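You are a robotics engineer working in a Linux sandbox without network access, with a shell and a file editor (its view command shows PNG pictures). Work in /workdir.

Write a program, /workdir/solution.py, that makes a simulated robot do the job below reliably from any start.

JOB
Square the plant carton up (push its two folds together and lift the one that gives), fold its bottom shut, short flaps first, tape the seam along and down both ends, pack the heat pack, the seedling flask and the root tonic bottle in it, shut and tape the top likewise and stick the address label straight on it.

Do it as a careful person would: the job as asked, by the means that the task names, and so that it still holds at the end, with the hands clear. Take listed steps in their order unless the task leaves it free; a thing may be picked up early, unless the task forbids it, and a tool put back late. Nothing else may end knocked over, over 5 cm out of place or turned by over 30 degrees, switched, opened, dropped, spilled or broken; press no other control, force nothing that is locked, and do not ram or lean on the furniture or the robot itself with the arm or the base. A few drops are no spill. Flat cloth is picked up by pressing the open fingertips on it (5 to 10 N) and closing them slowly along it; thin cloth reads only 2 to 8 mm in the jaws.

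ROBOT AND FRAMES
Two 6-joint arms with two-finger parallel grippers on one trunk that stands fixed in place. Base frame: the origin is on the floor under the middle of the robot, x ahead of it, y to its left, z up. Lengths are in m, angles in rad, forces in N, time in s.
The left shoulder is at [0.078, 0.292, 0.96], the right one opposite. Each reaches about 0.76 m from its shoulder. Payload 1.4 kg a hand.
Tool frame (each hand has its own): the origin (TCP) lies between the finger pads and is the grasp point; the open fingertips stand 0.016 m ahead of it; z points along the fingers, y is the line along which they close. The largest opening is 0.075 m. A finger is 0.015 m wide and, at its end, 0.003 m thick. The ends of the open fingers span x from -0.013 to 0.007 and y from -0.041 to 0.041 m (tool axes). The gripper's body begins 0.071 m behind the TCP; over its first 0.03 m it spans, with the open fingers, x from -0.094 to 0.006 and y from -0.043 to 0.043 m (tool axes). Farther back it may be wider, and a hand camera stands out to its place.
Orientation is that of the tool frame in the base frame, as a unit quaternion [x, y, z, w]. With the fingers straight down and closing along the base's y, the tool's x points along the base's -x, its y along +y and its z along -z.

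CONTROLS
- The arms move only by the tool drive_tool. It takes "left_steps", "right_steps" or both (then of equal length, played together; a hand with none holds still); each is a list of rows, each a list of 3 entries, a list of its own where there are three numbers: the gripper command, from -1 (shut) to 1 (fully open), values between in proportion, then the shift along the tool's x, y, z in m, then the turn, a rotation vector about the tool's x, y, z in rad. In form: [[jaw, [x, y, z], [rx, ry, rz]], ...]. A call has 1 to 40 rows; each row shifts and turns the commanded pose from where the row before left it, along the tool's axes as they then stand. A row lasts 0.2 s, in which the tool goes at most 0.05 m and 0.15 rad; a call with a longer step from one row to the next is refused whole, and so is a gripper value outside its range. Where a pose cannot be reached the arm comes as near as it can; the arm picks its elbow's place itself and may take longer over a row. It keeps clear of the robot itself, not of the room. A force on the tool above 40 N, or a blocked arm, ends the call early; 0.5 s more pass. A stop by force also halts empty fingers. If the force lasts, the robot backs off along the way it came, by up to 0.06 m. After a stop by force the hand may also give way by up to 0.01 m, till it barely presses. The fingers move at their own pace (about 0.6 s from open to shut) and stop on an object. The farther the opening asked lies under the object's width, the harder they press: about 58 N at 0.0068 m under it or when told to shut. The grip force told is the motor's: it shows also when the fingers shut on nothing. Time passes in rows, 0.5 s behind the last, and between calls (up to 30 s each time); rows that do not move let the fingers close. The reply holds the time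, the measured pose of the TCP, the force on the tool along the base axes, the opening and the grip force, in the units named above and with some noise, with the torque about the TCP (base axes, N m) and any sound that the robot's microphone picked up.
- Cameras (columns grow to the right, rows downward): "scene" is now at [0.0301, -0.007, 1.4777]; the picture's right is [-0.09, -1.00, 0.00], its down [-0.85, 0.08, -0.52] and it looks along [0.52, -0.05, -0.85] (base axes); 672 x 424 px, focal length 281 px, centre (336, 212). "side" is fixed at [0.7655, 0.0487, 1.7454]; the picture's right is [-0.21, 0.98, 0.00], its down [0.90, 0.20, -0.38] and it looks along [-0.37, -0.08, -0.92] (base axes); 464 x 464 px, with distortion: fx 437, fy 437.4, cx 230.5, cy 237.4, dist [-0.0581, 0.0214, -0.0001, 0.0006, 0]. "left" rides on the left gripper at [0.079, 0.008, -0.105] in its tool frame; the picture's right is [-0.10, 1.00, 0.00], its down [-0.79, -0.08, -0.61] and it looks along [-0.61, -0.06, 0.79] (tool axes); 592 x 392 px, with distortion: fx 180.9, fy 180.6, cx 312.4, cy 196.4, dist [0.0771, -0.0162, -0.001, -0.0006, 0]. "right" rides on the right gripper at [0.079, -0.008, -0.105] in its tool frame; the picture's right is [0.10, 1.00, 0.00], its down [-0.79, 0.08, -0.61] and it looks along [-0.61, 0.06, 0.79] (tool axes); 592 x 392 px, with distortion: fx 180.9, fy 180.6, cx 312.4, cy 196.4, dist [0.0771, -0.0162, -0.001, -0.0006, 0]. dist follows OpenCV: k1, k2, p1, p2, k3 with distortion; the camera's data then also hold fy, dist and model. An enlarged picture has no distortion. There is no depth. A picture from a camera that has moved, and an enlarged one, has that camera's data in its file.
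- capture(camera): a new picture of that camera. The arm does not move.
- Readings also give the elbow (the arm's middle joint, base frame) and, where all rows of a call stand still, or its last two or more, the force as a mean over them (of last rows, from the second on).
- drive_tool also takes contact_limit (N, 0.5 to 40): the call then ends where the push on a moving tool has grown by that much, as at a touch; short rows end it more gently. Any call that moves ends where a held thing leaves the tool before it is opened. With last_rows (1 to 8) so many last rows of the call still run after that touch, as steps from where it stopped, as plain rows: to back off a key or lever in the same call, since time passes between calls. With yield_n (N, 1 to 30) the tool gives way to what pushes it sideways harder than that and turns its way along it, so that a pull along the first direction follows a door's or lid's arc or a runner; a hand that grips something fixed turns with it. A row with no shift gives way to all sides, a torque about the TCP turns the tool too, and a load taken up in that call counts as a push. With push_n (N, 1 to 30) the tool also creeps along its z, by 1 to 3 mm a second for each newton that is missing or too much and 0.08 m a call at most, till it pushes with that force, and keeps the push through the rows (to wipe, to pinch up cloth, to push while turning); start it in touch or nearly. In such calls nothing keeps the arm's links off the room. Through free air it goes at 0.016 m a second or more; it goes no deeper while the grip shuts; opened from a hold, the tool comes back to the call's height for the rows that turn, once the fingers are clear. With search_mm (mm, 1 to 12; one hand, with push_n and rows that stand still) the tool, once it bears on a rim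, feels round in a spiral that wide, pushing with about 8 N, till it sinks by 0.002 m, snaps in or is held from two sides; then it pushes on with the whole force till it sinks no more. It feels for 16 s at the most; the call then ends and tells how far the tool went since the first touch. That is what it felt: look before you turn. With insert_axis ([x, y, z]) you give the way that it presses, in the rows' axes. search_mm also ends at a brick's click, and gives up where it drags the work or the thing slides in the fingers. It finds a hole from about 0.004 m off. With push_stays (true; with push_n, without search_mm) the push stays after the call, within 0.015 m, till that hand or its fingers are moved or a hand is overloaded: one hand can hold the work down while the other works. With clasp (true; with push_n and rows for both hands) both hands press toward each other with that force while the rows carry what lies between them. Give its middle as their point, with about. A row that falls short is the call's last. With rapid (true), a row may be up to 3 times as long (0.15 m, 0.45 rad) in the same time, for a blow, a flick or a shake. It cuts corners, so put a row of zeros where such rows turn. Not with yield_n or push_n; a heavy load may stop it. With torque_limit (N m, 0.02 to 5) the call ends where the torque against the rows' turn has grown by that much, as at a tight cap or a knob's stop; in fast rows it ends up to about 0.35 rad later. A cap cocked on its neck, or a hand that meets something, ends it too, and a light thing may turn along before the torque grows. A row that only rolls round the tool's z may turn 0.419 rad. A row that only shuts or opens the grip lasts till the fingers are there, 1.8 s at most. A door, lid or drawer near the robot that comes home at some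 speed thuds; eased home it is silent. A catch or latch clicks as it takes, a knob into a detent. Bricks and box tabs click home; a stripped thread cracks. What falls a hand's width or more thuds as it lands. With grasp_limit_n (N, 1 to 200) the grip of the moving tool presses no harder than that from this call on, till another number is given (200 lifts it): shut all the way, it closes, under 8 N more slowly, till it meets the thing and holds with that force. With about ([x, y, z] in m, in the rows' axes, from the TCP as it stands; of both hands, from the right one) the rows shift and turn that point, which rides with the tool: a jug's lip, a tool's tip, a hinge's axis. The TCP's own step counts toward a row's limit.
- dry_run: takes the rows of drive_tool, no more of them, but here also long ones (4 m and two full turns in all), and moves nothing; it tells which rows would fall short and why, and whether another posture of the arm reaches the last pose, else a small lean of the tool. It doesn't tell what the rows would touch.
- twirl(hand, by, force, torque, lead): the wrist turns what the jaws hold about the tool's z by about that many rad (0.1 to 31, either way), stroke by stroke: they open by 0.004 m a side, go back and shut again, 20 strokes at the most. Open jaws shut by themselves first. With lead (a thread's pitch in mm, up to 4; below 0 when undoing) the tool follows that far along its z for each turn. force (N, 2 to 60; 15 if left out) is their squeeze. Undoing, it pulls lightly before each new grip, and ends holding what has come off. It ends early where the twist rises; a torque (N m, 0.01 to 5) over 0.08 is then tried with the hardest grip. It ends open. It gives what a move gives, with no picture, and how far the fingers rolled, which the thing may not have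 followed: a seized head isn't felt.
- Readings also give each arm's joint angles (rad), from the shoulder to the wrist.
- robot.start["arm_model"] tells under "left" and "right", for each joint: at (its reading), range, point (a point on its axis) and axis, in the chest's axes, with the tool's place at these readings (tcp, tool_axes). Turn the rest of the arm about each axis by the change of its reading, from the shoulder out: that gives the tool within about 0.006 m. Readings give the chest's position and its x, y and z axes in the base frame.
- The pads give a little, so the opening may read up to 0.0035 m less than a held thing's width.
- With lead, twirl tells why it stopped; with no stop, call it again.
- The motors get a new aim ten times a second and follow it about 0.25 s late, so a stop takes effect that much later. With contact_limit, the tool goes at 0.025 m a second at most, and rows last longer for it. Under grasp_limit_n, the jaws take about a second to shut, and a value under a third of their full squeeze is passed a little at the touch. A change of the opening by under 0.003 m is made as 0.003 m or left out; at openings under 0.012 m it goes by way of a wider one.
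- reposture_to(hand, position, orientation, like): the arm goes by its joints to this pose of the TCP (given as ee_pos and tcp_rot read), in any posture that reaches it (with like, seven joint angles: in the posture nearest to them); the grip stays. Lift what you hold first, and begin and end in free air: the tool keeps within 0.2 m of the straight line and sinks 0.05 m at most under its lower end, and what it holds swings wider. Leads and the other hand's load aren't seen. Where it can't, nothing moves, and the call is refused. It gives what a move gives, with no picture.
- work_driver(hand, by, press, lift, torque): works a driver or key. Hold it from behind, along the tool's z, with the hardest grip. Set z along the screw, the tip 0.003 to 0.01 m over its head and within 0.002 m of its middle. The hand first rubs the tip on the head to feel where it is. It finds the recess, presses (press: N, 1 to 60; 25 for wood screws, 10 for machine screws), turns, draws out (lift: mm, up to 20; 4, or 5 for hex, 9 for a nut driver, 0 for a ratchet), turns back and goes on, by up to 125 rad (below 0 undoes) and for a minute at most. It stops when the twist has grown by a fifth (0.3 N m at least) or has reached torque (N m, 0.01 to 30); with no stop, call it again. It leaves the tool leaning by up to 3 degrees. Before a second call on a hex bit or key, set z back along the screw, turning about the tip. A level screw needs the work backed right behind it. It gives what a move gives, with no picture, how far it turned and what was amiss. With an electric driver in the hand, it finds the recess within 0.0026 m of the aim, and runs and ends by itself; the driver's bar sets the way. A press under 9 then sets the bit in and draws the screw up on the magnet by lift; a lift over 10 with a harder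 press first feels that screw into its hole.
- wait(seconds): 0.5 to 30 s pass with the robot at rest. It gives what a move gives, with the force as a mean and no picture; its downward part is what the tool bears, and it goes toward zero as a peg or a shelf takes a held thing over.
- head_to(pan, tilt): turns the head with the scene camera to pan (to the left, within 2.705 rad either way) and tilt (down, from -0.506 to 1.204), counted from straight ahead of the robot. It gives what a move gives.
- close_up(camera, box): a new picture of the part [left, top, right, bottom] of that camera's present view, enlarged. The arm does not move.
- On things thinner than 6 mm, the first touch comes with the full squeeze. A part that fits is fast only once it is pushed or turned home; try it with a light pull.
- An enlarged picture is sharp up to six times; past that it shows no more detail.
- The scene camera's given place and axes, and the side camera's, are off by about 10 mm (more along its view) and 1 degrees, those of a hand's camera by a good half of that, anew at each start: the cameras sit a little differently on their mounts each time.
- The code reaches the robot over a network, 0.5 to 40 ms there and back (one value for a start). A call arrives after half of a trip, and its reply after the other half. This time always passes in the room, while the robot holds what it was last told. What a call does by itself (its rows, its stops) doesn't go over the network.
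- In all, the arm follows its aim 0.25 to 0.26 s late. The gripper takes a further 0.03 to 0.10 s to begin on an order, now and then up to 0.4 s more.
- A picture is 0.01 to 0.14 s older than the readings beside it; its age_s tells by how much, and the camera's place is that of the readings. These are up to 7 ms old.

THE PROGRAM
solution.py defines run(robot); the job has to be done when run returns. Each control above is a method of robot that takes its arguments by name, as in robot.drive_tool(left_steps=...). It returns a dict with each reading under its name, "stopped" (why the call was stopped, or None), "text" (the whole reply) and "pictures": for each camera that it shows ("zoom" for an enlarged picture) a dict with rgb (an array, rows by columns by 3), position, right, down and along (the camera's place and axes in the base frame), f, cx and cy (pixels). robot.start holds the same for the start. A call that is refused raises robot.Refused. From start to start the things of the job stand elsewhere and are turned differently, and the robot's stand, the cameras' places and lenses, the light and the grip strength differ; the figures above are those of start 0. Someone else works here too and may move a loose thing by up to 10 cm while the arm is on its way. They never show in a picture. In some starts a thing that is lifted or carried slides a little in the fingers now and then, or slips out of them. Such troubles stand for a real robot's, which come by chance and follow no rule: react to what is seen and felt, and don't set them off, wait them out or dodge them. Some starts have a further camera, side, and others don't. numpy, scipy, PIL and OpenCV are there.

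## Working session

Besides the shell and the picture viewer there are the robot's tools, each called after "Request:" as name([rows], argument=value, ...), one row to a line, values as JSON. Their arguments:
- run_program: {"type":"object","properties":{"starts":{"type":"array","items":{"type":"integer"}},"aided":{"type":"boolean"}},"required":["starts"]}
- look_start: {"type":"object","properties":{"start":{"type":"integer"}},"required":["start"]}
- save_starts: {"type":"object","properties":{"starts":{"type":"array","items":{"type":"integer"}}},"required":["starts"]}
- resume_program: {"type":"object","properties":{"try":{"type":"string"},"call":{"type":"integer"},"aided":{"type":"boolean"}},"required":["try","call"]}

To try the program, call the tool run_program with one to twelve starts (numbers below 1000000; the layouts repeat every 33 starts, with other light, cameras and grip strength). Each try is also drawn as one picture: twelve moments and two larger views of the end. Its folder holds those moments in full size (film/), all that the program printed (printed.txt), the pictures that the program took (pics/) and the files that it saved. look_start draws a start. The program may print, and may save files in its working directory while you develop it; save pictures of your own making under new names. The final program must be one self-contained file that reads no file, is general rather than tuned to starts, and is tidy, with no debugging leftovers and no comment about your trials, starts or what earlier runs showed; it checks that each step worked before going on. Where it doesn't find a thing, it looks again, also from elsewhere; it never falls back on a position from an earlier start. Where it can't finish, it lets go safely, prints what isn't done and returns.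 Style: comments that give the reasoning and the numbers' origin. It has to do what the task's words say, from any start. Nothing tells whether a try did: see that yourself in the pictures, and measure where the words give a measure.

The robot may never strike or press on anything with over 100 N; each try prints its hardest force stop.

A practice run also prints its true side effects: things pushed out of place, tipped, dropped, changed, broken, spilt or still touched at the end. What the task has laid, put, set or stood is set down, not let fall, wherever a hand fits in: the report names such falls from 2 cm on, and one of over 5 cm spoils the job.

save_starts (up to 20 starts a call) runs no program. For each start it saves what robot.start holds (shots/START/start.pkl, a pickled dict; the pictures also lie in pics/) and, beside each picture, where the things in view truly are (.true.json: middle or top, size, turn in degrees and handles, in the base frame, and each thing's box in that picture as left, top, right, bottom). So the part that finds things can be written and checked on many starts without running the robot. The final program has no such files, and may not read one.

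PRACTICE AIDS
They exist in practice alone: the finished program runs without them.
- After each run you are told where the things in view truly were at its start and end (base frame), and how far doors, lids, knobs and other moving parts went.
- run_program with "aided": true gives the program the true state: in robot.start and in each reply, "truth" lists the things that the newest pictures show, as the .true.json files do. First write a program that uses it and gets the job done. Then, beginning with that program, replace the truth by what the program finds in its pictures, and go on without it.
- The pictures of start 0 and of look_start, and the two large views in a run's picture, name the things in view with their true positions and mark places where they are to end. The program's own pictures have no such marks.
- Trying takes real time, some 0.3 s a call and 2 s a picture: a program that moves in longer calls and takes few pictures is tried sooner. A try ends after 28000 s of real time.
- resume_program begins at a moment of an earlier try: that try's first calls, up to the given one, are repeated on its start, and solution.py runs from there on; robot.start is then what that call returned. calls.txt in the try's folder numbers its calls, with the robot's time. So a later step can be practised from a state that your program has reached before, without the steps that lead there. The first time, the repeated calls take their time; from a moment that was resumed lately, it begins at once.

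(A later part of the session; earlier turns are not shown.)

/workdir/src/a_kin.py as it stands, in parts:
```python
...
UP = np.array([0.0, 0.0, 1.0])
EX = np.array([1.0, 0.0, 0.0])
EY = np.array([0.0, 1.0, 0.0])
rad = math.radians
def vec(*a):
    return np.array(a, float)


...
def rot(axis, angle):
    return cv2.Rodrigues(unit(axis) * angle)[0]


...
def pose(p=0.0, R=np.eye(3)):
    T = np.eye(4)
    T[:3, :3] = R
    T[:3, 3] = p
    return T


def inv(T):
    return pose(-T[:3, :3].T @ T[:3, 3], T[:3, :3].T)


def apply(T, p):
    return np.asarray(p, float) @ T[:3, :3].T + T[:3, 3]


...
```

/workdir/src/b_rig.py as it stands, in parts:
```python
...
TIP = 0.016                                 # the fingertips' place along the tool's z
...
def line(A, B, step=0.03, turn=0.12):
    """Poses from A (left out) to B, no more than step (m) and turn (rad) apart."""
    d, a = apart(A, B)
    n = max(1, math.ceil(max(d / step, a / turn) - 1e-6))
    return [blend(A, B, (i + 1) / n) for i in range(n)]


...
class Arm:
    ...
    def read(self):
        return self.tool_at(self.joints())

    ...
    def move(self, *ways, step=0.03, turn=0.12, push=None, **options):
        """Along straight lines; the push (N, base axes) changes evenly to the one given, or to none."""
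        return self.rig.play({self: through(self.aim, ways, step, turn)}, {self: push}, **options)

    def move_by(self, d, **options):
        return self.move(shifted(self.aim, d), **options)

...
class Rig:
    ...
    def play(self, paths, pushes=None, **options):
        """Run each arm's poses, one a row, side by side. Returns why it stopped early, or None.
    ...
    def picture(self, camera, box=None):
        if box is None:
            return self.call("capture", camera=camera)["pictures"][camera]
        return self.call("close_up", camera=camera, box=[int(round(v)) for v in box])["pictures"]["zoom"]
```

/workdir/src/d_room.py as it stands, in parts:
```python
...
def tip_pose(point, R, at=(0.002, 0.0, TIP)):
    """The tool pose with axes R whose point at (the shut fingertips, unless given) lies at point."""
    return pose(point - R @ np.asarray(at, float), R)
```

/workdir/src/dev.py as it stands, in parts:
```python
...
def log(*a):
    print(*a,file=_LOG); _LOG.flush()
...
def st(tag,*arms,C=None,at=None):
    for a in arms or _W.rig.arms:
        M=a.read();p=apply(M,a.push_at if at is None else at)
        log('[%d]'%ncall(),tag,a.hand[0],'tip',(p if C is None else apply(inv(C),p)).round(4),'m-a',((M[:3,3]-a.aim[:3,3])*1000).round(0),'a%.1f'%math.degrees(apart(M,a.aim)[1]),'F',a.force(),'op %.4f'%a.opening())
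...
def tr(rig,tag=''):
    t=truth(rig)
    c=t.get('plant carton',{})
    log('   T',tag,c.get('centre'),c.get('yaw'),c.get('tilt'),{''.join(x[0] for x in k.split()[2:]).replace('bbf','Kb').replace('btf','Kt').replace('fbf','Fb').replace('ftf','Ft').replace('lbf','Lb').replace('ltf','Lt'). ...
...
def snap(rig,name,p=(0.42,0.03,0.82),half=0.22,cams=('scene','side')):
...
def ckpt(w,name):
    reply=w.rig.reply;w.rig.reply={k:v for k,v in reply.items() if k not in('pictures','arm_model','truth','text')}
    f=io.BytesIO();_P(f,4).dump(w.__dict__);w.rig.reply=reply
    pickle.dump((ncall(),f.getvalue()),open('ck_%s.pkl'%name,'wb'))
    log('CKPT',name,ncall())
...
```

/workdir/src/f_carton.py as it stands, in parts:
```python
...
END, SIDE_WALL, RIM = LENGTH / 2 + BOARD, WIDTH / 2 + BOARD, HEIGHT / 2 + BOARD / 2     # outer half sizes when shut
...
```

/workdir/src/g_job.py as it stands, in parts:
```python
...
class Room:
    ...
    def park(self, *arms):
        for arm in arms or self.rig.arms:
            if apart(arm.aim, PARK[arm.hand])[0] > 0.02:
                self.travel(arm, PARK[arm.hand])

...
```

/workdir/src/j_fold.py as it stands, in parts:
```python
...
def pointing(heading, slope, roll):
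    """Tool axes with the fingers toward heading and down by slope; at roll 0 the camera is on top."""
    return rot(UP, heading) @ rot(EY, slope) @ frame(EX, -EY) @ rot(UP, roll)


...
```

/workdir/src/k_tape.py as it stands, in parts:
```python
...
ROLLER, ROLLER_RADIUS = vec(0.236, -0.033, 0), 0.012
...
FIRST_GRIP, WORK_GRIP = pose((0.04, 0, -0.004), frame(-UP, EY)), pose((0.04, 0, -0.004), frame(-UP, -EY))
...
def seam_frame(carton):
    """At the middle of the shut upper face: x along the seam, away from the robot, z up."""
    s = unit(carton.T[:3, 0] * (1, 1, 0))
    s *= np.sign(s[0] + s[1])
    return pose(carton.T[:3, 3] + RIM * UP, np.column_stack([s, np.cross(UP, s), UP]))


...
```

```bash
cd /workdir; cat src/b_rig.py; cat src/dev.py
```

```text
# ------------------------------------------------------------------- motion

HANDS = ("left", "right")
OPEN, SHUT = 1.0, -1.0
MAX_OPENING = 0.075
TIP = 0.016                                 # the fingertips' place along the tool's z
STIFFNESS = vec(80, 80, 80, 12, 12, 12)     # N m per rad: each joint's torque over its lag, from the readings
LAG = vec(0.004, 0.011, 0.009, 0.010, 0.010, 0.008)     # rad by which friction holds each joint back


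class Failed(Exception):
    """A step did not work and cannot be put right."""


def jaw_for(width):
    return float(np.clip(2 * width / MAX_OPENING - 1, -1, 1))


def line(A, B, step=0.03, turn=0.12):
    """Poses from A (left out) to B, no more than step (m) and turn (rad) apart."""
    d, a = apart(A, B)
    n = max(1, math.ceil(max(d / step, a / turn) - 1e-6))
    return [blend(A, B, (i + 1) / n) for i in range(n)]


def through(A, ways, step=0.03, turn=0.12):
    out = []
    for B in ways:
        out += line(A, B, step, turn)
        A = B
    return out


class Arm:
    """One arm, steered by true tool poses in the base frame.

    The motors' readings differ from true poses by the joints' zero offsets and a shift of the whole arm.
    The joints are soft springs with friction, so the command is the aim plus what each joint will lag by:
    its friction, the load's weight and the push that is wanted.
    """

    def __init__(self, rig, hand):
        self.rig, self.hand = rig, hand
        self.offset, self.shift = np.zeros(6), np.zeros(3)
        self.jaw = jaw_for(self.opening())
        self.weight, self.weight_at = 0.0, np.zeros(3)
        self.push_at = vec(0, 0, TIP)       # where in the tool frame a push acts
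        self.restart()

    def restart(self):
        """Take the arm to be told just where it is, as at the start and after a stop."""
        self.told, self.aim = self.motor_pose(), self.read()
        self.lead, self.trim = np.zeros(6), np.zeros(6)
        self.push = np.zeros(3)

    def motor_pose(self):
        reply = self.rig.reply
        return pose(reply[self.hand + "_ee_pos"], Rotation.from_quat(reply[self.hand + "_tcp_rot"]).as_matrix())

    def joints(self):
        return ik(self.hand, self.motor_pose())[0]

    def tool_at(self, q):
        return shifted(fk(self.hand, q + self.offset), self.shift)

    def read(self):
        return self.tool_at(self.joints())

    def solve(self, T):
        """The motors' angles for a true pose, and their margin to the joints' ends."""
        q, margin = ik(self.hand, shifted(T, -self.shift), self.offset)
        return q - self.offset, margin

    def margin(self, T):
        return self.solve(T)[1]

    def set_offset(self, offset, shift):
        q = self.solve(self.aim)[0]
        self.offset, self.shift = offset, shift
        self.aim = self.tool_at(q)

    def opening(self):
        return self.rig.reply[self.hand + "_opening"]

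    def force(self):
        return np.array(self.rig.reply[self.hand + "_contact_force"])

    def command(self, T, push):
        """Take T as the next aim; returns the motor pose to ask for."""
        q = self.solve(T)[0]
        change = q - self.solve(self.aim)[0]
        self.aim = T
        self.lead = np.clip(self.lead + 10 * change, -LAG, LAG)
        self.trim = self.trim * math.exp(-np.linalg.norm(change) / 0.5)     # a trim holds near its posture only
        tool, points, axes = chain(self.hand, q + self.offset)
        moment = (np.cross(apply(tool, self.push_at) - points, push)
                  + np.cross(apply(tool, self.weight_at) - points, self.weight * UP))
        q = q + self.lead + self.trim + np.sum(axes * moment, 1) / STIFFNESS
        return fk(self.hand, np.clip(q, Q_LOW + 0.005, Q_HIGH - 0.005))

    def move(self, *ways, step=0.03, turn=0.12, push=None, **options):
        """Along straight lines; the push (N, base axes) changes evenly to the one given, or to none."""
        return self.rig.play({self: through(self.aim, ways, step, turn)}, {self: push}, **options)

    def move_by(self, d, **options):
        return self.move(shifted(self.aim, d), **options)

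    def arc(self, T, start=None):
        """The path to T that is straight in the joints; unlike a straight line it never leaves their range."""
        a, b = self.solve(self.aim if start is None else start)[0], self.solve(T)[0]
        fine = [self.tool_at(a + (b - a) * s) for s in np.linspace(0, 1, 21)]
        worst = np.max([apart(A, B) for A, B in zip(fine, fine[1:])], axis=0)
        n = max(1, math.ceil(20 * max(worst[0] / 0.035, worst[1] / 0.11)))
        return [self.tool_at(a + (b - a) * (i + 1) / n) for i in range(n)]

    def swing(self, T):
        return self.rig.play({self: self.arc(T)})

    def grip(self, jaw, force=None):
        self.jaw = jaw
        options = {} if force is None else {"grasp_limit_n": force}
        self.rig.play({self: [self.aim]}, {self: self.push}, **options)
        return self.opening()

    def settle(self, tolerance=0.001, tries=4):
        """In free air: trim each joint until the tool reads its aim."""
        for _ in range(tries):
            d, a = apart(self.read(), self.aim)
            if d < tolerance and a < 12 * tolerance:
                break
            error = self.solve(self.aim)[0] - self.joints()
            off = np.abs(error) > tolerance * vec(1, 1, 1, 2, 2, 5)
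            self.lead = np.where(off, 0.8 * LAG * np.sign(error), self.lead)
            self.trim = np.clip(self.trim + np.where(off, error, 0) * 0.9, -0.1, 0.1)
            self.rig.play({self: [self.aim]}, {self: self.push})


class Rig:
    """The robot with its two arms and its last readings."""

    def __init__(self, robot):
        self.robot = robot
        self.reply = robot.start
        self.left, self.right = self.arms = [Arm(self, hand) for hand in HANDS]

    def arm(self, hand):
        return self.left if hand == "left" else self.right

    def call(self, name, **args):
        reply = getattr(self.robot, name)(**args)
        if "left_ee_pos" in reply:
            self.reply = reply
        return reply

    def play(self, paths, pushes=None, **options):
        """Run each arm's poses, one a row, side by side. Returns why it stopped early, or None.

        drive_tool's rows count from the commanded pose, which the robot does not tell, so it is tracked here.
        """
        n, commands = max(len(p) for p in paths.values()), {}
        for arm, path in paths.items():
            push = (pushes or {}).get(arm)
            push = np.zeros(3) if push is None else np.asarray(push, float)
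            pushed = push if push.ndim == 2 else np.linspace(arm.push, push, n + 1)[1:]
            commands[arm] = [arm.told] + [arm.command(path[min(i, len(path) - 1)], pushed[i]) for i in range(n)]
            arm.push = pushed[-1]
        rows = {arm: [] for arm in paths}
        for i in range(n):
            parts = max(len(line(c[i], c[i + 1], 0.048, 0.145)) for c in commands.values())
            for arm, c in commands.items():
                D = [inv(blend(c[i], c[i + 1], k / parts)) @ blend(c[i], c[i + 1], (k + 1) / parts) for k in range(parts)]
                rows[arm] += [[arm.jaw, d[:3, 3].tolist(), rotvec(d[:3, :3]).tolist()] for d in D]
                arm.told = c[i + 1]
        for first in range(0, len(rows[arm]), 40):
            reply = self.call("drive_tool", **{a.hand + "_steps": r[first:first + 40] for a, r in rows.items()}, **options)
            why = reply["stopped"] or ("out of reach" if "out of reach" in reply["text"] else None)
            if why:
                for arm in paths:
                    arm.restart()
                return why
        return None

    def move_both(self, left, right, step=0.03, turn=0.12, pushes=(None, None), **options):
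        goals = dict(zip(self.arms, (left, right)))
        n = max(len(line(arm.aim, T, step, turn)) for arm, T in goals.items())
        return self.play({arm: [blend(arm.aim, T, (i + 1) / n) for i in range(n)] for arm, T in goals.items()},
                         dict(zip(self.arms, pushes)), **options)

    def picture(self, camera, box=None):
        if box is None:
            return self.call("capture", camera=camera)["pictures"][camera]
        return self.call("close_up", camera=camera, box=[int(round(v)) for v in box])["pictures"]["zoom"]

import pickle, sys, time as _time
np.set_printoptions(precision=4,suppress=True,linewidth=170)
_LOG=open('log.txt','w')
_REC=[]
_N0=0
_STATE=None
def ncall(): return _N0+len(_REC)
def log(*a):
    print(*a,file=_LOG); _LOG.flush()
_call=Rig.call
def _c(self,name,**args):
    r=_call(self,name,**args)
    _REC.append(dict(n=ncall()+1,name=name,args=args,aim={a.hand:a.aim for a in self.arms},told={a.hand:a.told for a in self.arms},r={k:v for k,v in r.items() if k!='pictures'},last={k:v for k,v in self.reply.items() if k not in('pictures','arm_model','truth','text')},
        pics={c:{a:b for a,b in p.items() if a!='rgb'} for c,p in r['pictures'].items()}))
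    if r['stopped'] or 'out of reach' in r['text']:
        log('  !! call',ncall(),name,r['stopped'],[l for l in r['text'].split('\n') if 'reach' in l])
    return r
Rig.call=_c
def st(tag,*arms,C=None,at=None):
    for a in arms or _W.rig.arms:
        M=a.read();p=apply(M,a.push_at if at is None else at)
        log('[%d]'%ncall(),tag,a.hand[0],'tip',(p if C is None else apply(inv(C),p)).round(4),'m-a',((M[:3,3]-a.aim[:3,3])*1000).round(0),'a%.1f'%math.degrees(apart(M,a.aim)[1]),'F',a.force(),'op %.4f'%a.opening())
def truth(rig,keys=None):
    for r in _REC[::-1]:
        if 'truth' in r['r']: return {t['name']:t for t in r['r']['truth']}
    return {t['name']:t for t in rig.robot.start['truth']}
def tr(rig,tag=''):
    t=truth(rig)
    c=t.get('plant carton',{})
    log('   T',tag,c.get('centre'),c.get('yaw'),c.get('tilt'),{''.join(x[0] for x in k.split()[2:]).replace('bbf','Kb').replace('btf','Kt').replace('fbf','Fb').replace('ftf','Ft').replace('lbf','Lb').replace('ltf','Lt').replace('rbf','Rb').replace('rtf','Rt'):v['now'] for k,v in sorted(t.items()) if 'now' in v and 'plant carton' in k})
def dump():
    pickle.dump(_REC,open('rec.pkl','wb'))
def zoom_at(rig,cam,p,half,name=None):
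    if cam not in _W.eyes.wide: _W.eyes.wide[cam]=View(rig.picture(cam))
    v=_W.eyes.wide[cam] if cam=='side' else _W.eyes.lens(cam)
    u=v.project(np.array(p));r=v.f[0]*half/apply(inv(v.T),p)[2];rx=r*v.size[0]/v.size[1]
    pic=rig.picture(cam,[max(0,u[0]-rx),max(0,u[1]-r),min(v.size[0],u[0]+rx),min(v.size[1],u[1]+r)])
    if name: cv2.imwrite(name+'.png',pic['rgb'][:,:,::-1])
    return pic
def snap(rig,name,p=(0.42,0.03,0.82),half=0.22,cams=('scene','side')):
    ims=[]
    for cam in cams:
        try:
            if cam in HANDS: im=rig.picture(cam)['rgb']
            else: im=zoom_at(rig,cam,p,half)['rgb']
        except Exception as e:
            log('snap',cam,e); continue
        ims.append(cv2.resize(im,(im.shape[1]*424//im.shape[0],424),interpolation=cv2.INTER_AREA))
    im=np.hstack(ims)[:,:,::-1].copy()
    cv2.putText(im,name+' [%d]'%ncall(),(5,18),0,0.6,(0,255,255),2)
    cv2.imwrite('s_%03d_%s.png'%(ncall(),name),im)
def note(*a): log('[%d]'%ncall(),*a)
class W: pass
import io
class _P(pickle.Pickler):
    def persistent_id(self,o):
        if o is _W.rig.robot: return 'robot'
        if isinstance(o,type) and globals().get(o.__name__) is o and o.__name__ in _OWN: return 'c:'+o.__name__
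        if isinstance(o,np.ndarray) and o.ndim==3 and o.dtype==np.uint8: return 'img'
def _load(b,robot):
    class U(pickle.Unpickler):
        def persistent_load(self,k): return robot if k=='robot' else None if k=='img' else globals()[k[2:]]
    return U(io.BytesIO(b)).load()
def ckpt(w,name):
    reply=w.rig.reply;w.rig.reply={k:v for k,v in reply.items() if k not in('pictures','arm_model','truth','text')}
    f=io.BytesIO();_P(f,4).dump(w.__dict__);w.rig.reply=reply
    pickle.dump((ncall(),f.getvalue()),open('ck_%s.pkl'%name,'wb'))
    log('CKPT',name,ncall())
_OWN=('Carton','Gun','Thing','Room','Rig','Arm','Eyes','View','Job')
def run(robot):
    global _N0
    w=Job.__new__(Job) if 'Job' in globals() else W()
    if _STATE:
        _N0,b=pickle.loads(_STATE);w.__dict__.update(_load(b,robot))
        if 'left_ee_pos' in robot.start: w.rig.reply=robot.start
    elif 'Job' in globals(): w.__init__(robot)
    else:
        w.rig=Rig(robot); w.eyes=Eyes(w.rig)
    global _W; _W=w
    try: main(w)
    except Exception:
        import traceback; log(traceback.format_exc()); print('EXC',traceback.format_exc()[-200:])
    finally: dump()
def true_things(rig):
    t=truth(rig);out={}
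    for k in ('heat pack','seedling flask','root tonic bottle','label feeder','address label','green tape gun'):
        if k in t: out[k]=Thing(flat_pose(*t[k]['centre'][:2],rad(t[k]['yaw']),t[k]['centre'][2]),np.array(t[k]['size'])/2,k[0] in 'sr')
    return out
def gaps(a,T,things={},op=None):
    b=body_balls(a.hand,T,a.opening() if op is None else op)
    return 'm%.2f own%.0f '%(a.margin(T),own_gap(b)*1000)+' '.join('%s %.0f'%(k.split()[-1],t.gap(b)*1000) for k,t in things.items() if t.gap(b)<0.03)+' z%.0f'%(((b[:,2]-b[:,3]).min()-TABLE)*1000)
def cheat(w,off=(0.006,0.003)):
    if not hasattr(w,'things'): Room.__init__(w,w.rig)
    w.eyes.look()
    names={'heat pack':'heat pack','seedling flask':'flask','root tonic bottle':'bottle','label feeder':'feeder','address label':'label','green tape gun':'gun'}
    for k,t in true_things(w.rig).items():
        t.T[:2,3]+=off;w.things[names[k]]=t
    if 'label' in w.things:
        l=w.things['label'];w.things['feeder']=Thing(pose(l.T[:3,3]*(1,1,0)+(0,0,0.7775),l.T[:3,:3])@pose((0,0.026,0)),(0.06,0.059,0.0375))
    log({k:t.T[:3,3].round(3).tolist() for k,t in w.things.items()})
def gun_truth(w):
    w.rig.picture('scene');g=truth(w.rig)['green tape gun'];log('   G',g['centre'],g['yaw'],g['tilt'],g.get('handles'))
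    return flat_pose(*(vec(*g['handles'][0][:2])+(0.006,0.003)),rad(g['yaw']),GUN_Z)
```

```bash
cd /workdir; cat exp/e38.py; cut -c1-220 runs/066*/log.txt; cat src/j_fold.py src/g_job.py
```

```text
def main(w):
    rig,eyes=w.rig,w.eyes
    L,R=arms=rig.arms
    M='MOCK' in globals()
    w.gun_home=flat_pose(0.43,0.354,0,GUN_Z) if M else gun_truth(w)
    w.things['gun']=gun_thing(w.gun_home)
    w.take_gun(w.gun_home,FIRST_GRIP)
    G=w.crosswise();log(G)
    w.lay_gun(G,FIRST_GRIP)
    if not M: G=gun_truth(w)
    w.take_gun(G,WORK_GRIP);snap(rig,'gun',p=(0.4,0.4,0.85),half=0.25)
    ckpt(w,'gun')
    def T(tag): rig.picture('scene');tr(rig,tag)
    S=seam_frame(w.carton)
    def hold(t,h,slope,z): return S@tip_pose(vec(t,0,z),pointing(rad(h),rad(slope),math.pi),vec(0.005,0,TIP))
    R.jaw=OPEN;R.push_at=vec(0.005,0,TIP)
    w.travel(R,hold(0.06,10,45,0.09));R.move(hold(0.06,10,45,0.06));R.settle();snap(rig,'over',p=(0.45,0,0.95))
    R.move(hold(0.06,10,45,0.042),step=0.006)
    for z,f in ((0.03,7),(0.015,11),(0.0,14)):
        R.move(hold(0.06,10,45,z),step=0.005,push=-f*UP);T(z);st('',R)
    rig.call('wait',seconds=5);T('held');st('',R)
    w.set_carton(with_flaps(w.carton,LONG_FLAPS,rad(90)))
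    R.move(hold(0.06,55,30,0),turn=0.06,push=-12*UP);T('swivel');st('',R);snap(rig,'shut',p=(0.45,0,0.95))
    w.travel(L,S@gun_pose(-END-0.07,rad(10),0.03)@WORK_GRIP);L.settle();snap(rig,'ready',p=(0.38,0,0.95),half=0.25,cams=('scene','side'))
    ckpt(w,'ready')
   T touch [0.405, 0.067, 0.871] -150.0 90 {'Kb': 90.4, 'Kt': 0.6, 'bw': 91.3, 'Fb': 90.5, 'Ft': 1.5, 'Lb': 93.9, 'lw': 88.7, 'Rb': 91.8, 'rw': 88.7}
[297] touch l tip [-0.1252  0.     -0.0543] m-a [ 1. -1. -3.] a0.5 F [ 0.8 -5.3 -5.6] op 0.0218
      [] []
   T press [0.406, 0.067, 0.871] -150.0 90 {'Kb': 90.4, 'Kt': 0.6, 'bw': 91.3, 'Fb': 89.7, 'Ft': 1.5, 'Lb': 93.9, 'lw': 88.7, 'Rb': 91.8, 'rw': 88.7}
[299] press l tip [-0.1173  0.002  -0.052 ] m-a [ 6.  3. -2.] a1.2 F [-1.1 -6.3 -4.4] op 0.0218
      [] []
   T up [0.406, 0.067, 0.872] -150.0 90 {'Kb': 90.4, 'Kt': 0.6, 'bw': 91.3, 'Fb': 89.7, 'Ft': 1.5, 'Lb': 93.9, 'lw': 88.7, 'Rb': 91.8, 'rw': 88.7}
[303] up l tip [-0.1169  0.0044 -0.0089] m-a [ 6.  3. -9.] a1.5 F [ -3.9  -3.5 -10.6] op 0.0218
      [] []
   T edge [0.406, 0.067, 0.871] -150.0 90 {'Kb': 90.4, 'Kt': 0.6, 'bw': 91.4, 'Fb': 90.2, 'Ft': 1.5, 'Lb': 93.9, 'lw': 88.6, 'Rb': 91.8, 'rw': 88.6}
[307] edge l tip [-0.12    0.0341 -0.037 ] m-a [ -7.   4. -49.] a8.9 F [-2.1  1.8 -2.7] op 0.0218
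      [] []
   T top [0.411, 0.075, 0.871] -153.0 90 {'Kb': 90.4, 'Kt': 0.6, 'bw': 91.5, 'Fb': 90.2, 'Ft': 1.4, 'Lb': 93.9, 'lw': 88.5, 'Rb': 91.8, 'rw': 88.5}
[309] top l tip [-0.1119  0.0546 -0.0679] m-a [-20.   0. -79.] a16.2 F [-2.  -2.7 -2.8] op 0.0218
      [] []
CKPT top 311
   T lift [0.412, 0.077, 0.871] -154.0 90 {'Kb': 90.4, 'Kt': 0.6, 'bw': 91.5, 'Fb': 90.3, 'Ft': 1.4, 'Lb': 93.9, 'lw': 88.5, 'Rb': 91.9, 'rw': 88.5}
[313] lift l tip [-0.0835  0.0059  0.0255] m-a [ -6.  -3. -14.] a3.6 F [ 2.2 -4.2 -3.5] op 0.0218
      [] []


# ---------------------------------------------------------- folding the flaps

SHORT_FLAPS, LONG_FLAPS = (RIGHT, LEFT), (FRONT, BACK)


def with_flaps(carton, flaps, angle):
    """The carton with these of its upper flaps folded in by angle."""
    other = copy.copy(carton)
    other.flaps = {end: f.copy() for end, f in carton.flaps.items()}
    other.flaps[carton.upper_end()][list(flaps)] = angle
    return other


def flap_frame(carton, flap):
    """At the middle of an upper flap's crease: x toward the middle of the carton, z up."""
    hinges = apply(carton.T, carton.hinges())
    a, b = hinges[flap], hinges[(flap + 1) % 4]
    inward = unit(np.cross(b - a, UP))
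    inward *= np.sign(inward @ (carton.T[:3, 3] - a))
    return pose((a + b) / 2 - BOARD / 2 * inward + (HEIGHT / 2 - BOARD * (flap % 2)) * UP,
                np.column_stack([inward, np.cross(UP, inward), UP]))


def pointing(heading, slope, roll):
    """Tool axes with the fingers toward heading and down by slope; at roll 0 the camera is on top."""
    return rot(UP, heading) @ rot(EY, slope) @ frame(EX, -EY) @ rot(UP, roll)


def flap_grips(depth):
    """Tool poses in a flap's frame that pinch it this far under its edge, the fingers coming from above or from one end."""
    return [pose((0, -side * along, FLAP - depth), pointing(side * math.pi / 2, rad(slope), roll))
            for along, slopes in ((0, (60, 45, 80)), (0.05, (60, 45, 80, 30)), (0.095, (45, 30, 22, 15)))
            for slope in slopes for side in (-1, 1) for roll in (math.pi, 0)]


def creasing_pose(hand, carton, lean, inward, up):
    """Fingers down astride a short wall, their middle this far inward and up from its rim; the hand leans back by lean."""
    s = SIDE[hand]
    return level_frame(carton) @ tip_pose(vec(-0.015, s * (END - BOARD / 2 - inward), HEIGHT / 2 - BOARD + up),
                                          rot(EY, -lean) @ rot(EX, -s * rad(8)) @ frame(-UP, EY))


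class Folding(Turning):
    """The flaps are worked so that the forces cancel, for the light carton slides or tips under a newton."""

    def plan_pinch(self, flap, states, depth):
        """The room, the arm and its poses for holding this flap through these states of the carton."""
        frames = [flap_frame(c, flap) @ pose(R=rot(EY, c.flaps[c.upper_end()][flap])) for c in states]
        ways, best = [[F @ grip for F in frames] for grip in flap_grips(depth)], (-1.0,)
        for arm in self.rig.arms:
            i, room = self.best_ways({arm: [[shifted(way[0], 0.03 * UP)] + way[::4] for way in ways]},
                                     states[:1] + states[::4], {arm: BOARD}, pinched=flap)
            note("pinch", flap, arm.hand, i, room)
            best = max(best, (room, arm, ways[i]), key=lambda b: b[0])
        return best

    def pinch_flap(self, arm, T):
        arm.jaw, arm.push_at = jaw_for(0.04), np.zeros(3)
        self.park(self.other(arm))
        self.travel(arm, shifted(T, 0.04 * UP))
        arm.move(T)
        arm.settle(0.002)
        note("pinch", arm.grip(jaw_for(0.0015), 10), self.rig.reply[arm.hand + "_gripper_force"])

    def slide_carton(self, xy, heading):
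        """Slide and turn the standing carton by one of its upright flaps."""
        carton = self.carton
        shift, turn = np.asarray(xy) - carton.T[:2, 3], wrap(2 * (heading - heading_of(carton))) / 2
        states = [carton.changed(s * shift, s * turn) for s in np.linspace(0, 1, 13)]
        room, arm, way = max((self.plan_pinch(flap, states, 0.012) for flap in LONG_FLAPS), key=lambda b: b[0])
        self.pinch_flap(arm, way[0])
        self.rig.play({arm: through(arm.aim, way[1:], 0.012, 0.06)})
        arm.settle(0.002)
        arm.grip(jaw_for(0.04))
        arm.move_by(0.04 * UP)
        self.set_carton(states[-1])

    def crease_long_flap(self, flap):
        """Pinch the flap and roll it about its crease, pressing down so that the carton does not roll along."""
        states = [with_flaps(self.carton, [flap], a) for a in np.linspace(0, rad(73), 13)]
        room, arm, way = self.plan_pinch(flap, states, 0.015)
        self.pinch_flap(arm, way[0])
        arm.move(way[0], push=-3 * UP)
        self.rig.play({arm: way[1:]}, {arm: arm.push})
        self.rig.call("wait", seconds=SET_TIME)
        if DEBUG: DEBUG("bent")
        self.rig.play({arm: way[:6:-1]})
        if DEBUG: DEBUG("back")
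        arm.grip(jaw_for(0.02))
        arm.move(arm.aim @ pose((0, 0, -0.045)))
        self.set_carton(states[7])

    def fold_short_flaps(self):
        """Fold both short flaps in, and pinch each against its wall so that it stays down."""
        arms, wide, narrow = self.rig.arms, 0.05, 0.018
        way = ((-0.045, 0.04), (wide / 2 - 0.006, 0.04), (wide / 2 - 0.006, -0.035), (narrow / 2 - 0.006, -0.035))
        leans = {arm: next((lean for lean in np.radians((17, 22, 27)) if
                            min(arm.margin(creasing_pose(arm.hand, self.carton, lean, *p)) for p in way) > 0.08), rad(32)) for arm in arms}

        def go(step, gap, force=0.0, pace=0.01):
            for arm in arms:
                arm.jaw = jaw_for(gap)
            self.rig.move_both(*(creasing_pose(arm.hand, self.carton, leans[arm], *way[step]) for arm in arms), step=pace,
                               pushes=[-force * UP] * 2)

        for arm in arms:
            arm.jaw, arm.push_at = jaw_for(wide), TIP_MIDDLE
            self.travel(arm, creasing_pose(arm.hand, self.carton, leans[arm], *way[0]))
            arm.settle(0.002)
        go(1, wide)
        go(2, wide, 2)
        go(3, narrow, 1, 0.006)
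        self.rig.call("wait", seconds=SET_TIME)
        if DEBUG: DEBUG("pinched")
        go(2, wide)
        go(1, wide, pace=0.02)
        self.set_carton(with_flaps(self.carton, SHORT_FLAPS, math.pi / 2))


# ---------------------------------------------------------- moving about safely

class Room:
    """What stands where, and ways for the arms that keep off it."""

    def __init__(self, rig):
        self.rig = rig
        self.things = {}
        self.held = {hand: np.zeros((0, 4)) for hand in HANDS}      # balls in the tool frame for what a hand carries

    def other(self, arm):
        return self.rig.right if arm is self.rig.left else self.rig.left

    def balls(self, arm, T=None, opening=None):
        T = arm.aim if T is None else T
        opening = max(arm.opening(), (arm.jaw + 1) / 2 * MAX_OPENING) if opening is None else opening
        return np.vstack([placed_balls(T, self.held[arm.hand]), body_balls(arm.hand, T, opening)])

    def hiding(self):
        return np.vstack([self.balls(arm, arm.read()) for arm in self.rig.arms])

    def gaps(self, arm, T, skip=(), opening=None, beside=None):
        """The room (m) that the arm has at T: to its joints' ends, the robot's body, the other arm and each thing."""
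        balls = self.balls(arm, T, opening)
        gaps = [arm.margin(T) / 8, own_gap(balls) - 0.015]
        if "arm" not in skip:
            gaps.append(balls_gap(balls, self.balls(self.other(arm)) if beside is None else beside))
        if "table" not in skip:
            gaps.append((balls[:, 2] - balls[:, 3]).min() - TABLE)
        return vec(*gaps, *(t.gap(balls) for name, t in self.things.items() if name not in skip))

    def gap(self, *args):
        return self.gaps(*args).min()

    def travel(self, arm, T, skip=()):
        """Swing to T, by way of other poses if the direct way comes nearer to anything than its two ends do."""
        if arm.margin(T) < -0.02:
            raise Failed("the %s arm cannot reach where it has to go" % arm.hand)
        start, beside, rng = arm.aim, self.balls(self.other(arm)), np.random.default_rng(0)
        ends = np.minimum(self.gaps(arm, start, skip), self.gaps(arm, T, skip))
        need = np.minimum(ends - 0.003, np.r_[0.01, 0.015, 0.045, [0.03] * (len(ends) - 3)])
        lifts = [vec(*d) for d in ((0, 0, 0.06), (0, 0, 0.12), (-0.04, 0, 0.2), (-0.04, 0.08 * SIDE[arm.hand], 0.06))]
        routes = [[]] + [[shifted(P, d)] for d in lifts for P in (T, start)]
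        routes += [[shifted(start, a), shifted(T, b)] for a in lifts for b in lifts]
        routes += [[shifted(start, d), PARK[arm.hand], shifted(T, d)] for d in lifts]
        a, b = arm.solve(start)[0], arm.solve(T)[0]
        routes += [[arm.tool_at(q + rng.normal(0, 0.35, 6) - vec(0, 0.2, 0, 0, 0, 0)) for q in middles]
                   for middles in [[(a + b) / 2]] * 40 + [[a, b]] * 80]
        best, way = -1.0, None
        for ways in routes:
            if any(arm.margin(P) < 0.05 for P in ways):
                continue
            path, spare = sum((arm.arc(B, A) for A, B in zip([start] + ways, ways + [T])), []), 0.0
            for P in path:
                spare = min(spare, (self.gaps(arm, P, skip, None, beside) - need).min())
                if spare <= best:
                    break
            if spare > best:
                best, way = spare, path
            if best == 0:
                break
        if best < -0.015:
            raise Failed("the %s arm finds no free way" % arm.hand)
        why = self.rig.play({arm: way})
        if why:
            raise Failed("the %s arm was stopped on its way: %s" % (arm.hand, why))

    def park(self, *arms):
        for arm in arms or self.rig.arms:
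            if apart(arm.aim, PARK[arm.hand])[0] > 0.02:
                self.travel(arm, PARK[arm.hand])

    def room_on(self, arm, way, cartons, opening, floor, pinched=None):
        """The least room along a way on which the fingertips, and nothing else, touch the carton.

        Near the tips the room is counted in proportion, as an angle. Gives up once it is under floor.
        """
        room = min(arm.margin(T) for T in way) / 8
        depth = (TIP - hand_balls(opening)[:, 2]) / 0.07
        for T, carton in zip(way, cartons):
            if room < floor:
                break
            balls = self.balls(arm, T, opening)[len(self.held[arm.hand]):]
            gaps = carton.gaps(balls)
            if pinched is not None:
                gaps[:FINGER_BALLS] = carton.gaps(balls[:FINGER_BALLS], pinched)
            gaps[:len(depth)] = np.where(depth > 0.2, gaps[:len(depth)] / np.clip(depth, 0.2, 1), 1)
            room = min(room, gaps.min(), self.gap(arm, T, ("arm", "carton"), opening))
        return room

    def best_ways(self, options, cartons, openings, enough=0.02, pinched=None):
        """Of each arm's ways (a pose for each of these states of the carton) the one, or the pair, with most room.

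        The options come in the order of preference. Returns the index for each arm, and the room.
        """
        ranked = []
        for arm, ways in options.items():
            rooms, opening = [], openings[arm]
            for way in ways:
                rooms.append(min(enough, self.room_on(arm, way, cartons, opening, max(rooms, default=-1) - 0.012, pinched)))
                if rooms.count(enough) == 12:
                    break
            ranked.append([(i, rooms[i], [self.balls(arm, T, opening) for T in ways[i]])
                           for i in sorted(range(len(rooms)), key=lambda i: -rooms[i])[:12]])
        if len(ranked) == 1:
            return ranked[0][0][:2]
        best = (None, None, -1.0)
        for i, room_i, balls_i in ranked[0]:
            for k, room_k, balls_k in ranked[1]:
                if min(room_i, room_k) > best[2]:
                    room = min(room_i, room_k, min(map(balls_gap, balls_i, balls_k)) - 0.015)
                    best = max(best, (i, k, room), key=lambda b: b[2])
        return best
```

```bash
cd /workdir; cat > exp/e40.py <<'EOF'
def main(w):
    rig,eyes=w.rig,w.eyes
    L,R=arms=rig.arms
    S=seam_frame(w.carton);SR=S[:3,:3];r=ROLLER_RADIUS
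    M='MOCK' in globals()
    def T(tag):
        rig.picture('scene');tr(rig,tag);st(tag,L,C=S)
        if not M: log('     ',[l for l in rig.reply['text'].split('\n') if 'sound' in l.lower()])
    def at(): return apply(inv(S),apply(L.read(),L.push_at))
    def G(x,z,lean):
        Rm=rot(EY,-rad(lean))@np.column_stack([-UP,-EX,EY]);return S@pose(vec(x,0,z)-Rm@ROLLER,Rm)@WORK_GRIP
    def go(x,z,lean,fx,fz,step=0.006,hold=True):
        path=line(L.aim,G(x,z,lean),step,0.06)
        p=SR@vec(fx,0,fz)
        if hold: return rig.play({L:path,R:[R.aim]},{L:p,R:-12*UP-0.7*p*(1,1,0)})
        return rig.play({L:path},{L:p})
    def hold(t,h,slope,z): return S@tip_pose(vec(t,0,z),pointing(rad(h),rad(slope),math.pi),vec(0.005,0,TIP))
    go(-END-r,-0.055,10,0,0);go(-END-r,-0.055,10,2.5,0);go(-END-r,-0.055,10,5,0);T('press')
    go(-END-r,-0.05,10,5,1.5);go(-END-r,0.0,10,5,1.5);T('up')
    z=0.0
    while at()[0]<-END+0.003 and z<0.035:
        z+=0.004;go(-END-r,z,10,5,1.5);log(z,at())
        if M: break
    T('over');snap(rig,'over',p=apply(S,(-0.11,0,-0.01)),half=0.1)
    go(max(at()[0],-END+0.01),r,10,3,-4);go(-0.07,r,10,2,-8);T('top');snap(rig,'top',p=apply(S,(-0.07,0,0)),half=0.13)
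    R.move(R.aim,push=-4*UP);R.move_by(0.05*UP,step=0.01);T('free');ckpt(w,'free')
    w.park(R)
    go(0.0,r,10,2,-8,hold=False);T('mid')
    go(0.06,r,10,2,-8,hold=False);T('far');snap(rig,'far',p=apply(S,(0,0,0)),half=0.16)
    ckpt(w,'far')
EOF
./mockrun exp/e40.py 65 ready | tail -20; ./mk exp/e40.py 65 ready
```

```text
0.004 [-0.1255  0.      0.004 ]

WARN  rows 119
resume try runs/065_start17 call 295
```

Request:
resume_program(try="runs/065_start17", call=295, aided=true)

```text
start 17: the program ran to its end; ended at 556 s after 25 calls; force stops 0; side effects: mo gun is still touched; picture: runs/067_start17/film.png
truly, at the start (base frame, m): plant carton middle [0.467, 0.049, 0.742], turned -86.0 degrees; heat pack middle [0.593, 0.217, 0.751], turned 60.0 degrees; plant carton inside top [0.418, 0.046, 0.818], turned -86.0 degrees; seedling flask middle [0.442, 0.234, 0.779], turned 173.0 degrees; root tonic bottle middle [0.711, 0.214, 0.781], turned 143.0 degrees; address label middle [0.585, -0.263, 0.815], turned -128.0 degrees; plant carton back bottom flap middle [0.383, -0.106, 0.751], turned to 0.0 degrees (shut 90.0, open 0.0); plant carton front bottom flap middle [0.374, 0.044, 0.742], turned to 0.0 degrees (shut 90.0, open 0.0); plant carton left bottom flap middle [0.375, 0.079, 0.748], turned to 0.0 degrees (shut 90.0, open 0.0); plant carton back wall middle [0.477, -0.1, 0.751], turned to 178.0 degrees (shut 90.0, open 0.0); plant carton left wall middle [0.465, 0.085, 0.748], turned to 2.0 degrees (shut 90.0, open 0.0); plant carton back top flap middle [0.57, -0.094, 0.751], turned to 0.0 degrees (shut 90.0, open 0.0); plant carton front top flap middle [0.561, 0.055, 0.742], turned to 0.0 degrees (shut 90.0,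 open 0.0); plant carton left top flap middle [0.555, 0.09, 0.748], turned to 0.0 degrees (shut 90.0, open 0.0); green tape gun middle [0.517, 0.37, 0.769], turned 1.0 degrees
truly, at the end (base frame, m): plant carton middle [0.405, 0.066, 0.871], turned -150.0 degrees; heat pack middle [0.593, 0.226, 0.751], turned 62.0 degrees; plant carton inside top [0.444, 0.0, 0.921], turned -150.0 degrees; seedling flask middle [0.442, 0.234, 0.779], turned 173.0 degrees; root tonic bottle middle [0.711, 0.214, 0.781], turned 143.0 degrees; address label middle [0.585, -0.263, 0.815], turned -128.0 degrees; green tape gun middle [0.437, -0.008, 1.069], turned 25.0 degrees; plant carton back bottom flap middle [0.46, -0.035, 0.927], turned to 90.4 degrees (shut 90.0, open 0.0); plant carton front bottom flap middle [0.425, 0.033, 0.927], turned to 90.5 degrees (shut 90.0, open 0.0); plant carton right bottom flap middle [0.379, -0.038, 0.922], turned to 92.0 degrees (shut 90.0, open 0.0); plant carton left bottom flap middle [0.506, 0.037, 0.921], turned to 93.9 degrees (shut 90.0, open 0.0); plant carton back wall middle [0.479, -0.068, 0.871], turned to 91.3 degrees (shut 90.0, open 0.0); plant carton right wall middle [0.346, -0.057, 0.871], turned to 88.7 degrees (shut 90.0, open 0.0); plant carton left wall middle [0.539, 0.055, 0.871], turned to 88.7 degrees (shut 90.0, open 0.0); plant carton front top flap middle [0.406, 0.066, 0.778], turned to 1.4 degrees (shut 90.0, open 0.0); plant carton right top flap middle [0.345, -0.057, 0.782], turned to -0.0 degrees (shut 90.0, open 0.0)
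truly, parts that move: plant carton back bottom flap turns from 90 (shut) to 0 (open) degrees: 0 at the start, 0 to 90.4 on the way, 90.4 at the end; plant carton front bottom flap turns from 90 (shut) to 0 (open) degrees: 0 at the start, 0 to 90.5 on the way, 90.5 at the end; plant carton left bottom flap turns from 90 (shut) to 0 (open) degrees: 0 at the start, 0 to 93.9 on the way, 93.9 at the end; plant carton back wall turns from 90 (shut) to 0 (open) degrees: 178 at the start, 91.3 to 178 on the way, 91.3 at the end; plant carton left wall turns from 90 (shut) to 0 (open) degrees: 2 at the start, 2 to 88.7 on the way, 88.7 at the end; plant carton back top flap turns from 90 (shut) to 0 (open) degrees: 0 at the start, 0 to 0.6 on the way, 0.6 at the end; plant carton front top flap turns from 90 (shut) to 0 (open) degrees: 0 at the start, 0 to 1.5 on the way, 1.4 at the end; plant carton left top flap turns from 90 (shut) to 0 (open) degrees: 0 at the start, 0 to 0 on the way, 0 at the end
```

```bash
cd /workdir; R=$(./last); cut -c1-190 $R/log.txt; ./mont 1 1000 $R/s_*.png
```

```text
   T press [0.405, 0.067, 0.871] -150.0 90 {'Kb': 90.4, 'bw': 91.3, 'Fb': 89.4, 'Ft': 1.5, 'Lb': 93.9, 'lw': 88.7, 'Rb': 91.8, 'Rt': -0.0, 'rw': 88.7}
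[299] press l tip [-0.1185 -0.0001 -0.0551] m-a [ 5.  2. -1.] a0.8 F [-3.2 -5.5 -3.3] op 0.0218
      []
   T up [0.405, 0.066, 0.871] -150.0 90 {'Kb': 90.4, 'bw': 91.3, 'Fb': 89.3, 'Ft': 1.4, 'Lb': 93.9, 'lw': 88.7, 'Rb': 91.9, 'Rt': -0.0, 'rw': 88.7}
[302] up l tip [-0.0879 -0.0012  0.014 ] m-a [20. 11.  8.] a6.1 F [-1.   1.8 -9.1] op 0.0218
      []
   T over [0.405, 0.066, 0.871] -150.0 90 {'Kb': 90.4, 'bw': 91.3, 'Fb': 89.3, 'Ft': 1.4, 'Lb': 93.9, 'lw': 88.7, 'Rb': 91.9, 'Rt': -0.0, 'rw': 88.7}
[303] over l tip [-0.0879 -0.0012  0.014 ] m-a [20. 11.  8.] a6.1 F [-1.   1.8 -9.1] op 0.0218
      []
   T top [0.405, 0.066, 0.871] -150.0 90 {'Kb': 90.4, 'bw': 91.3, 'Fb': 90.5, 'Ft': 1.4, 'Lb': 93.9, 'lw': 88.7, 'Rb': 92.0, 'Rt': -0.0, 'rw': 88.7}
[308] top l tip [-0.0543  0.0033  0.0083] m-a [ 8.  4. -6.] a2.8 F [-3.   0.9  2.8] op 0.0218
      []
   T free [0.405, 0.066, 0.871] -150.0 90 {'Kb': 90.4, 'Kt': 0.6, 'bw': 91.3, 'Fb': 90.5, 'Ft': 1.4, 'Lb': 93.9, 'lw': 88.7, 'Rb': 92.0, 'rw': 88.7}
[313] free l tip [-0.054   0.0033  0.0084] m-a [ 9.  4. -6.] a2.8 F [-4.1  1.9  4. ] op 0.0218
      []
CKPT free 313
   T mid [0.405, 0.066, 0.871] -150.0 90 {'Kb': 90.4, 'Kt': 0.6, 'bw': 91.3, 'Fb': 90.5, 'Lb': 93.9, 'lw': 88.7, 'Rb': 92.0, 'Rt': -0.0, 'rw': 88.7}
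[316] mid l tip [0.0154 0.0017 0.0077] m-a [ 9.  3. -7.] a2.5 F [-3.9  1.3  2.1] op 0.0218
      []
   T far [0.405, 0.066, 0.871] -150.0 90 {'Kb': 90.4, 'Kt': 0.6, 'bw': 91.3, 'Fb': 90.5, 'Ft': 1.4, 'Lb': 93.9, 'lw': 88.7, 'Rb': 92.0, 'rw': 88.7}
[318] far l tip [0.0753 0.0016 0.0071] m-a [10.  4. -7.] a2.4 F [-4.1  1.8  0.6] op 0.0218
      []
CKPT far 320
```

View /tmp/a.png

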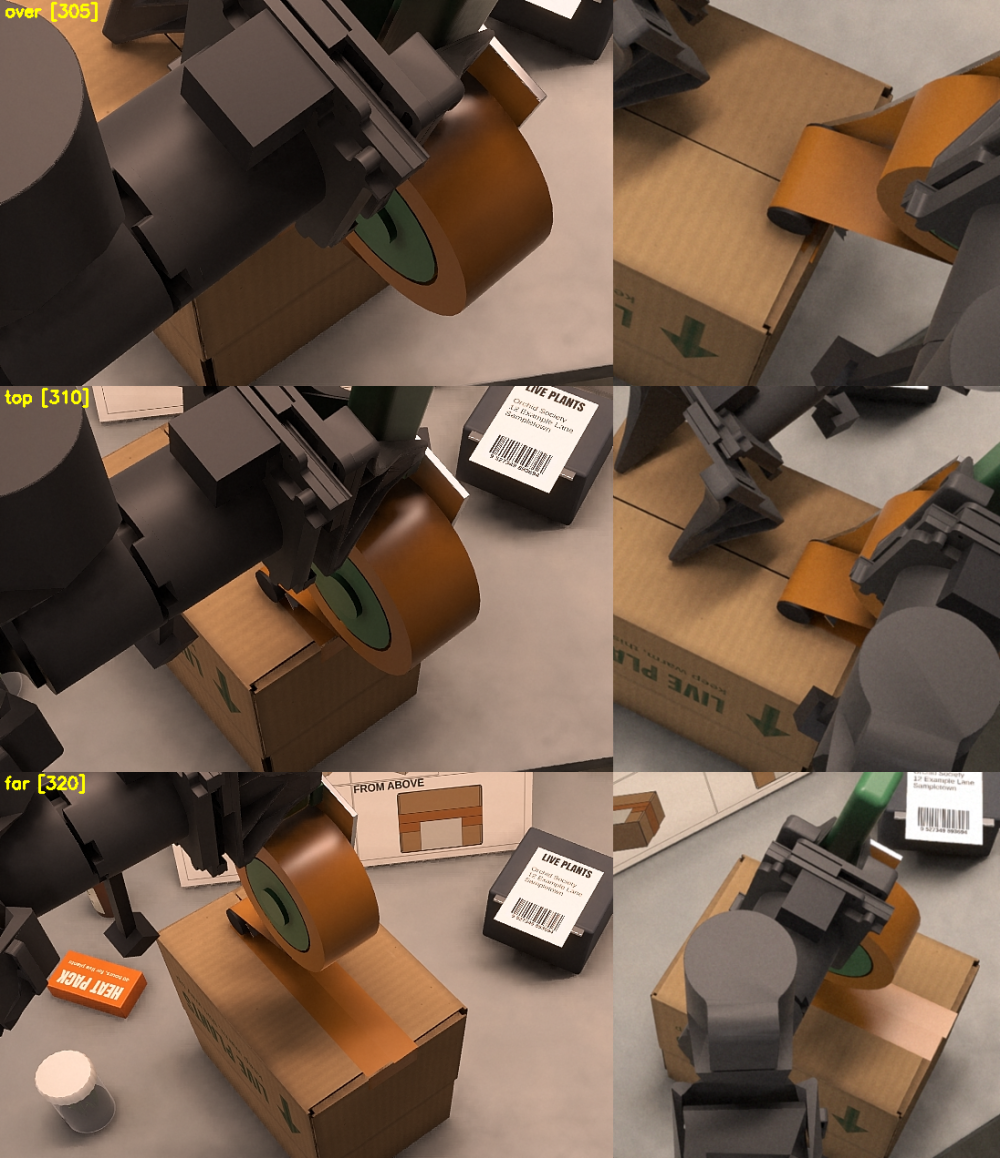

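```bash
cd /workdir; R=$(./last); ls $R/pics | tail -8; python3 -c "
import cv2,glob,numpy as np
f=sorted(glob.glob('$R/pics/*zoom*.png'))[-2]
a=cv2.imread(f);print(a.shape)
h,w=a.shape[:2]
b=a[int(h*.55):,int(w*.45):int(w*.85)]
b=np.clip(b.astype(float)*2.2,0,255).astype('uint8')
cv2.imwrite('/tmp/a.png',cv2.resize(b,None,fx=2.2,fy=2.2,interpolation=cv2.INTER_CUBIC))
"
```

```text
369_scene.json
369_scene.png
371_scene.json
371_scene.png
372_zoom.json
372_zoom.png
373_zoom.json
373_zoom.png
(424, 672, 3)
```

View /tmp/a.png

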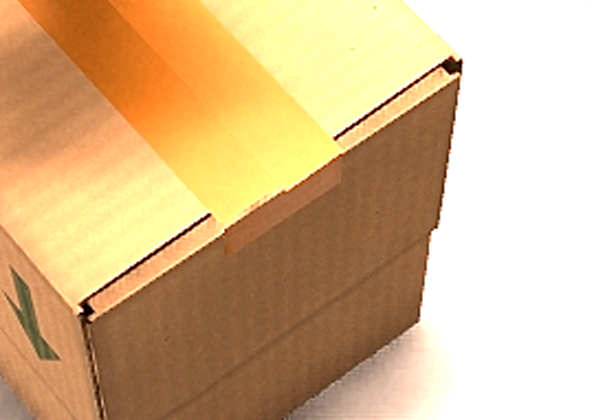

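```bash
cd /workdir; ls runs/066*/s_*; ./mont 1 1000 runs/066*/s_*press.png runs/066*/s_*up.png runs/066*/s_*lift.png
```

```text
runs/066_start17/s_301_press.png
runs/066_start17/s_305_up.png
runs/066_start17/s_311_top.png
runs/066_start17/s_315_lift.png
```

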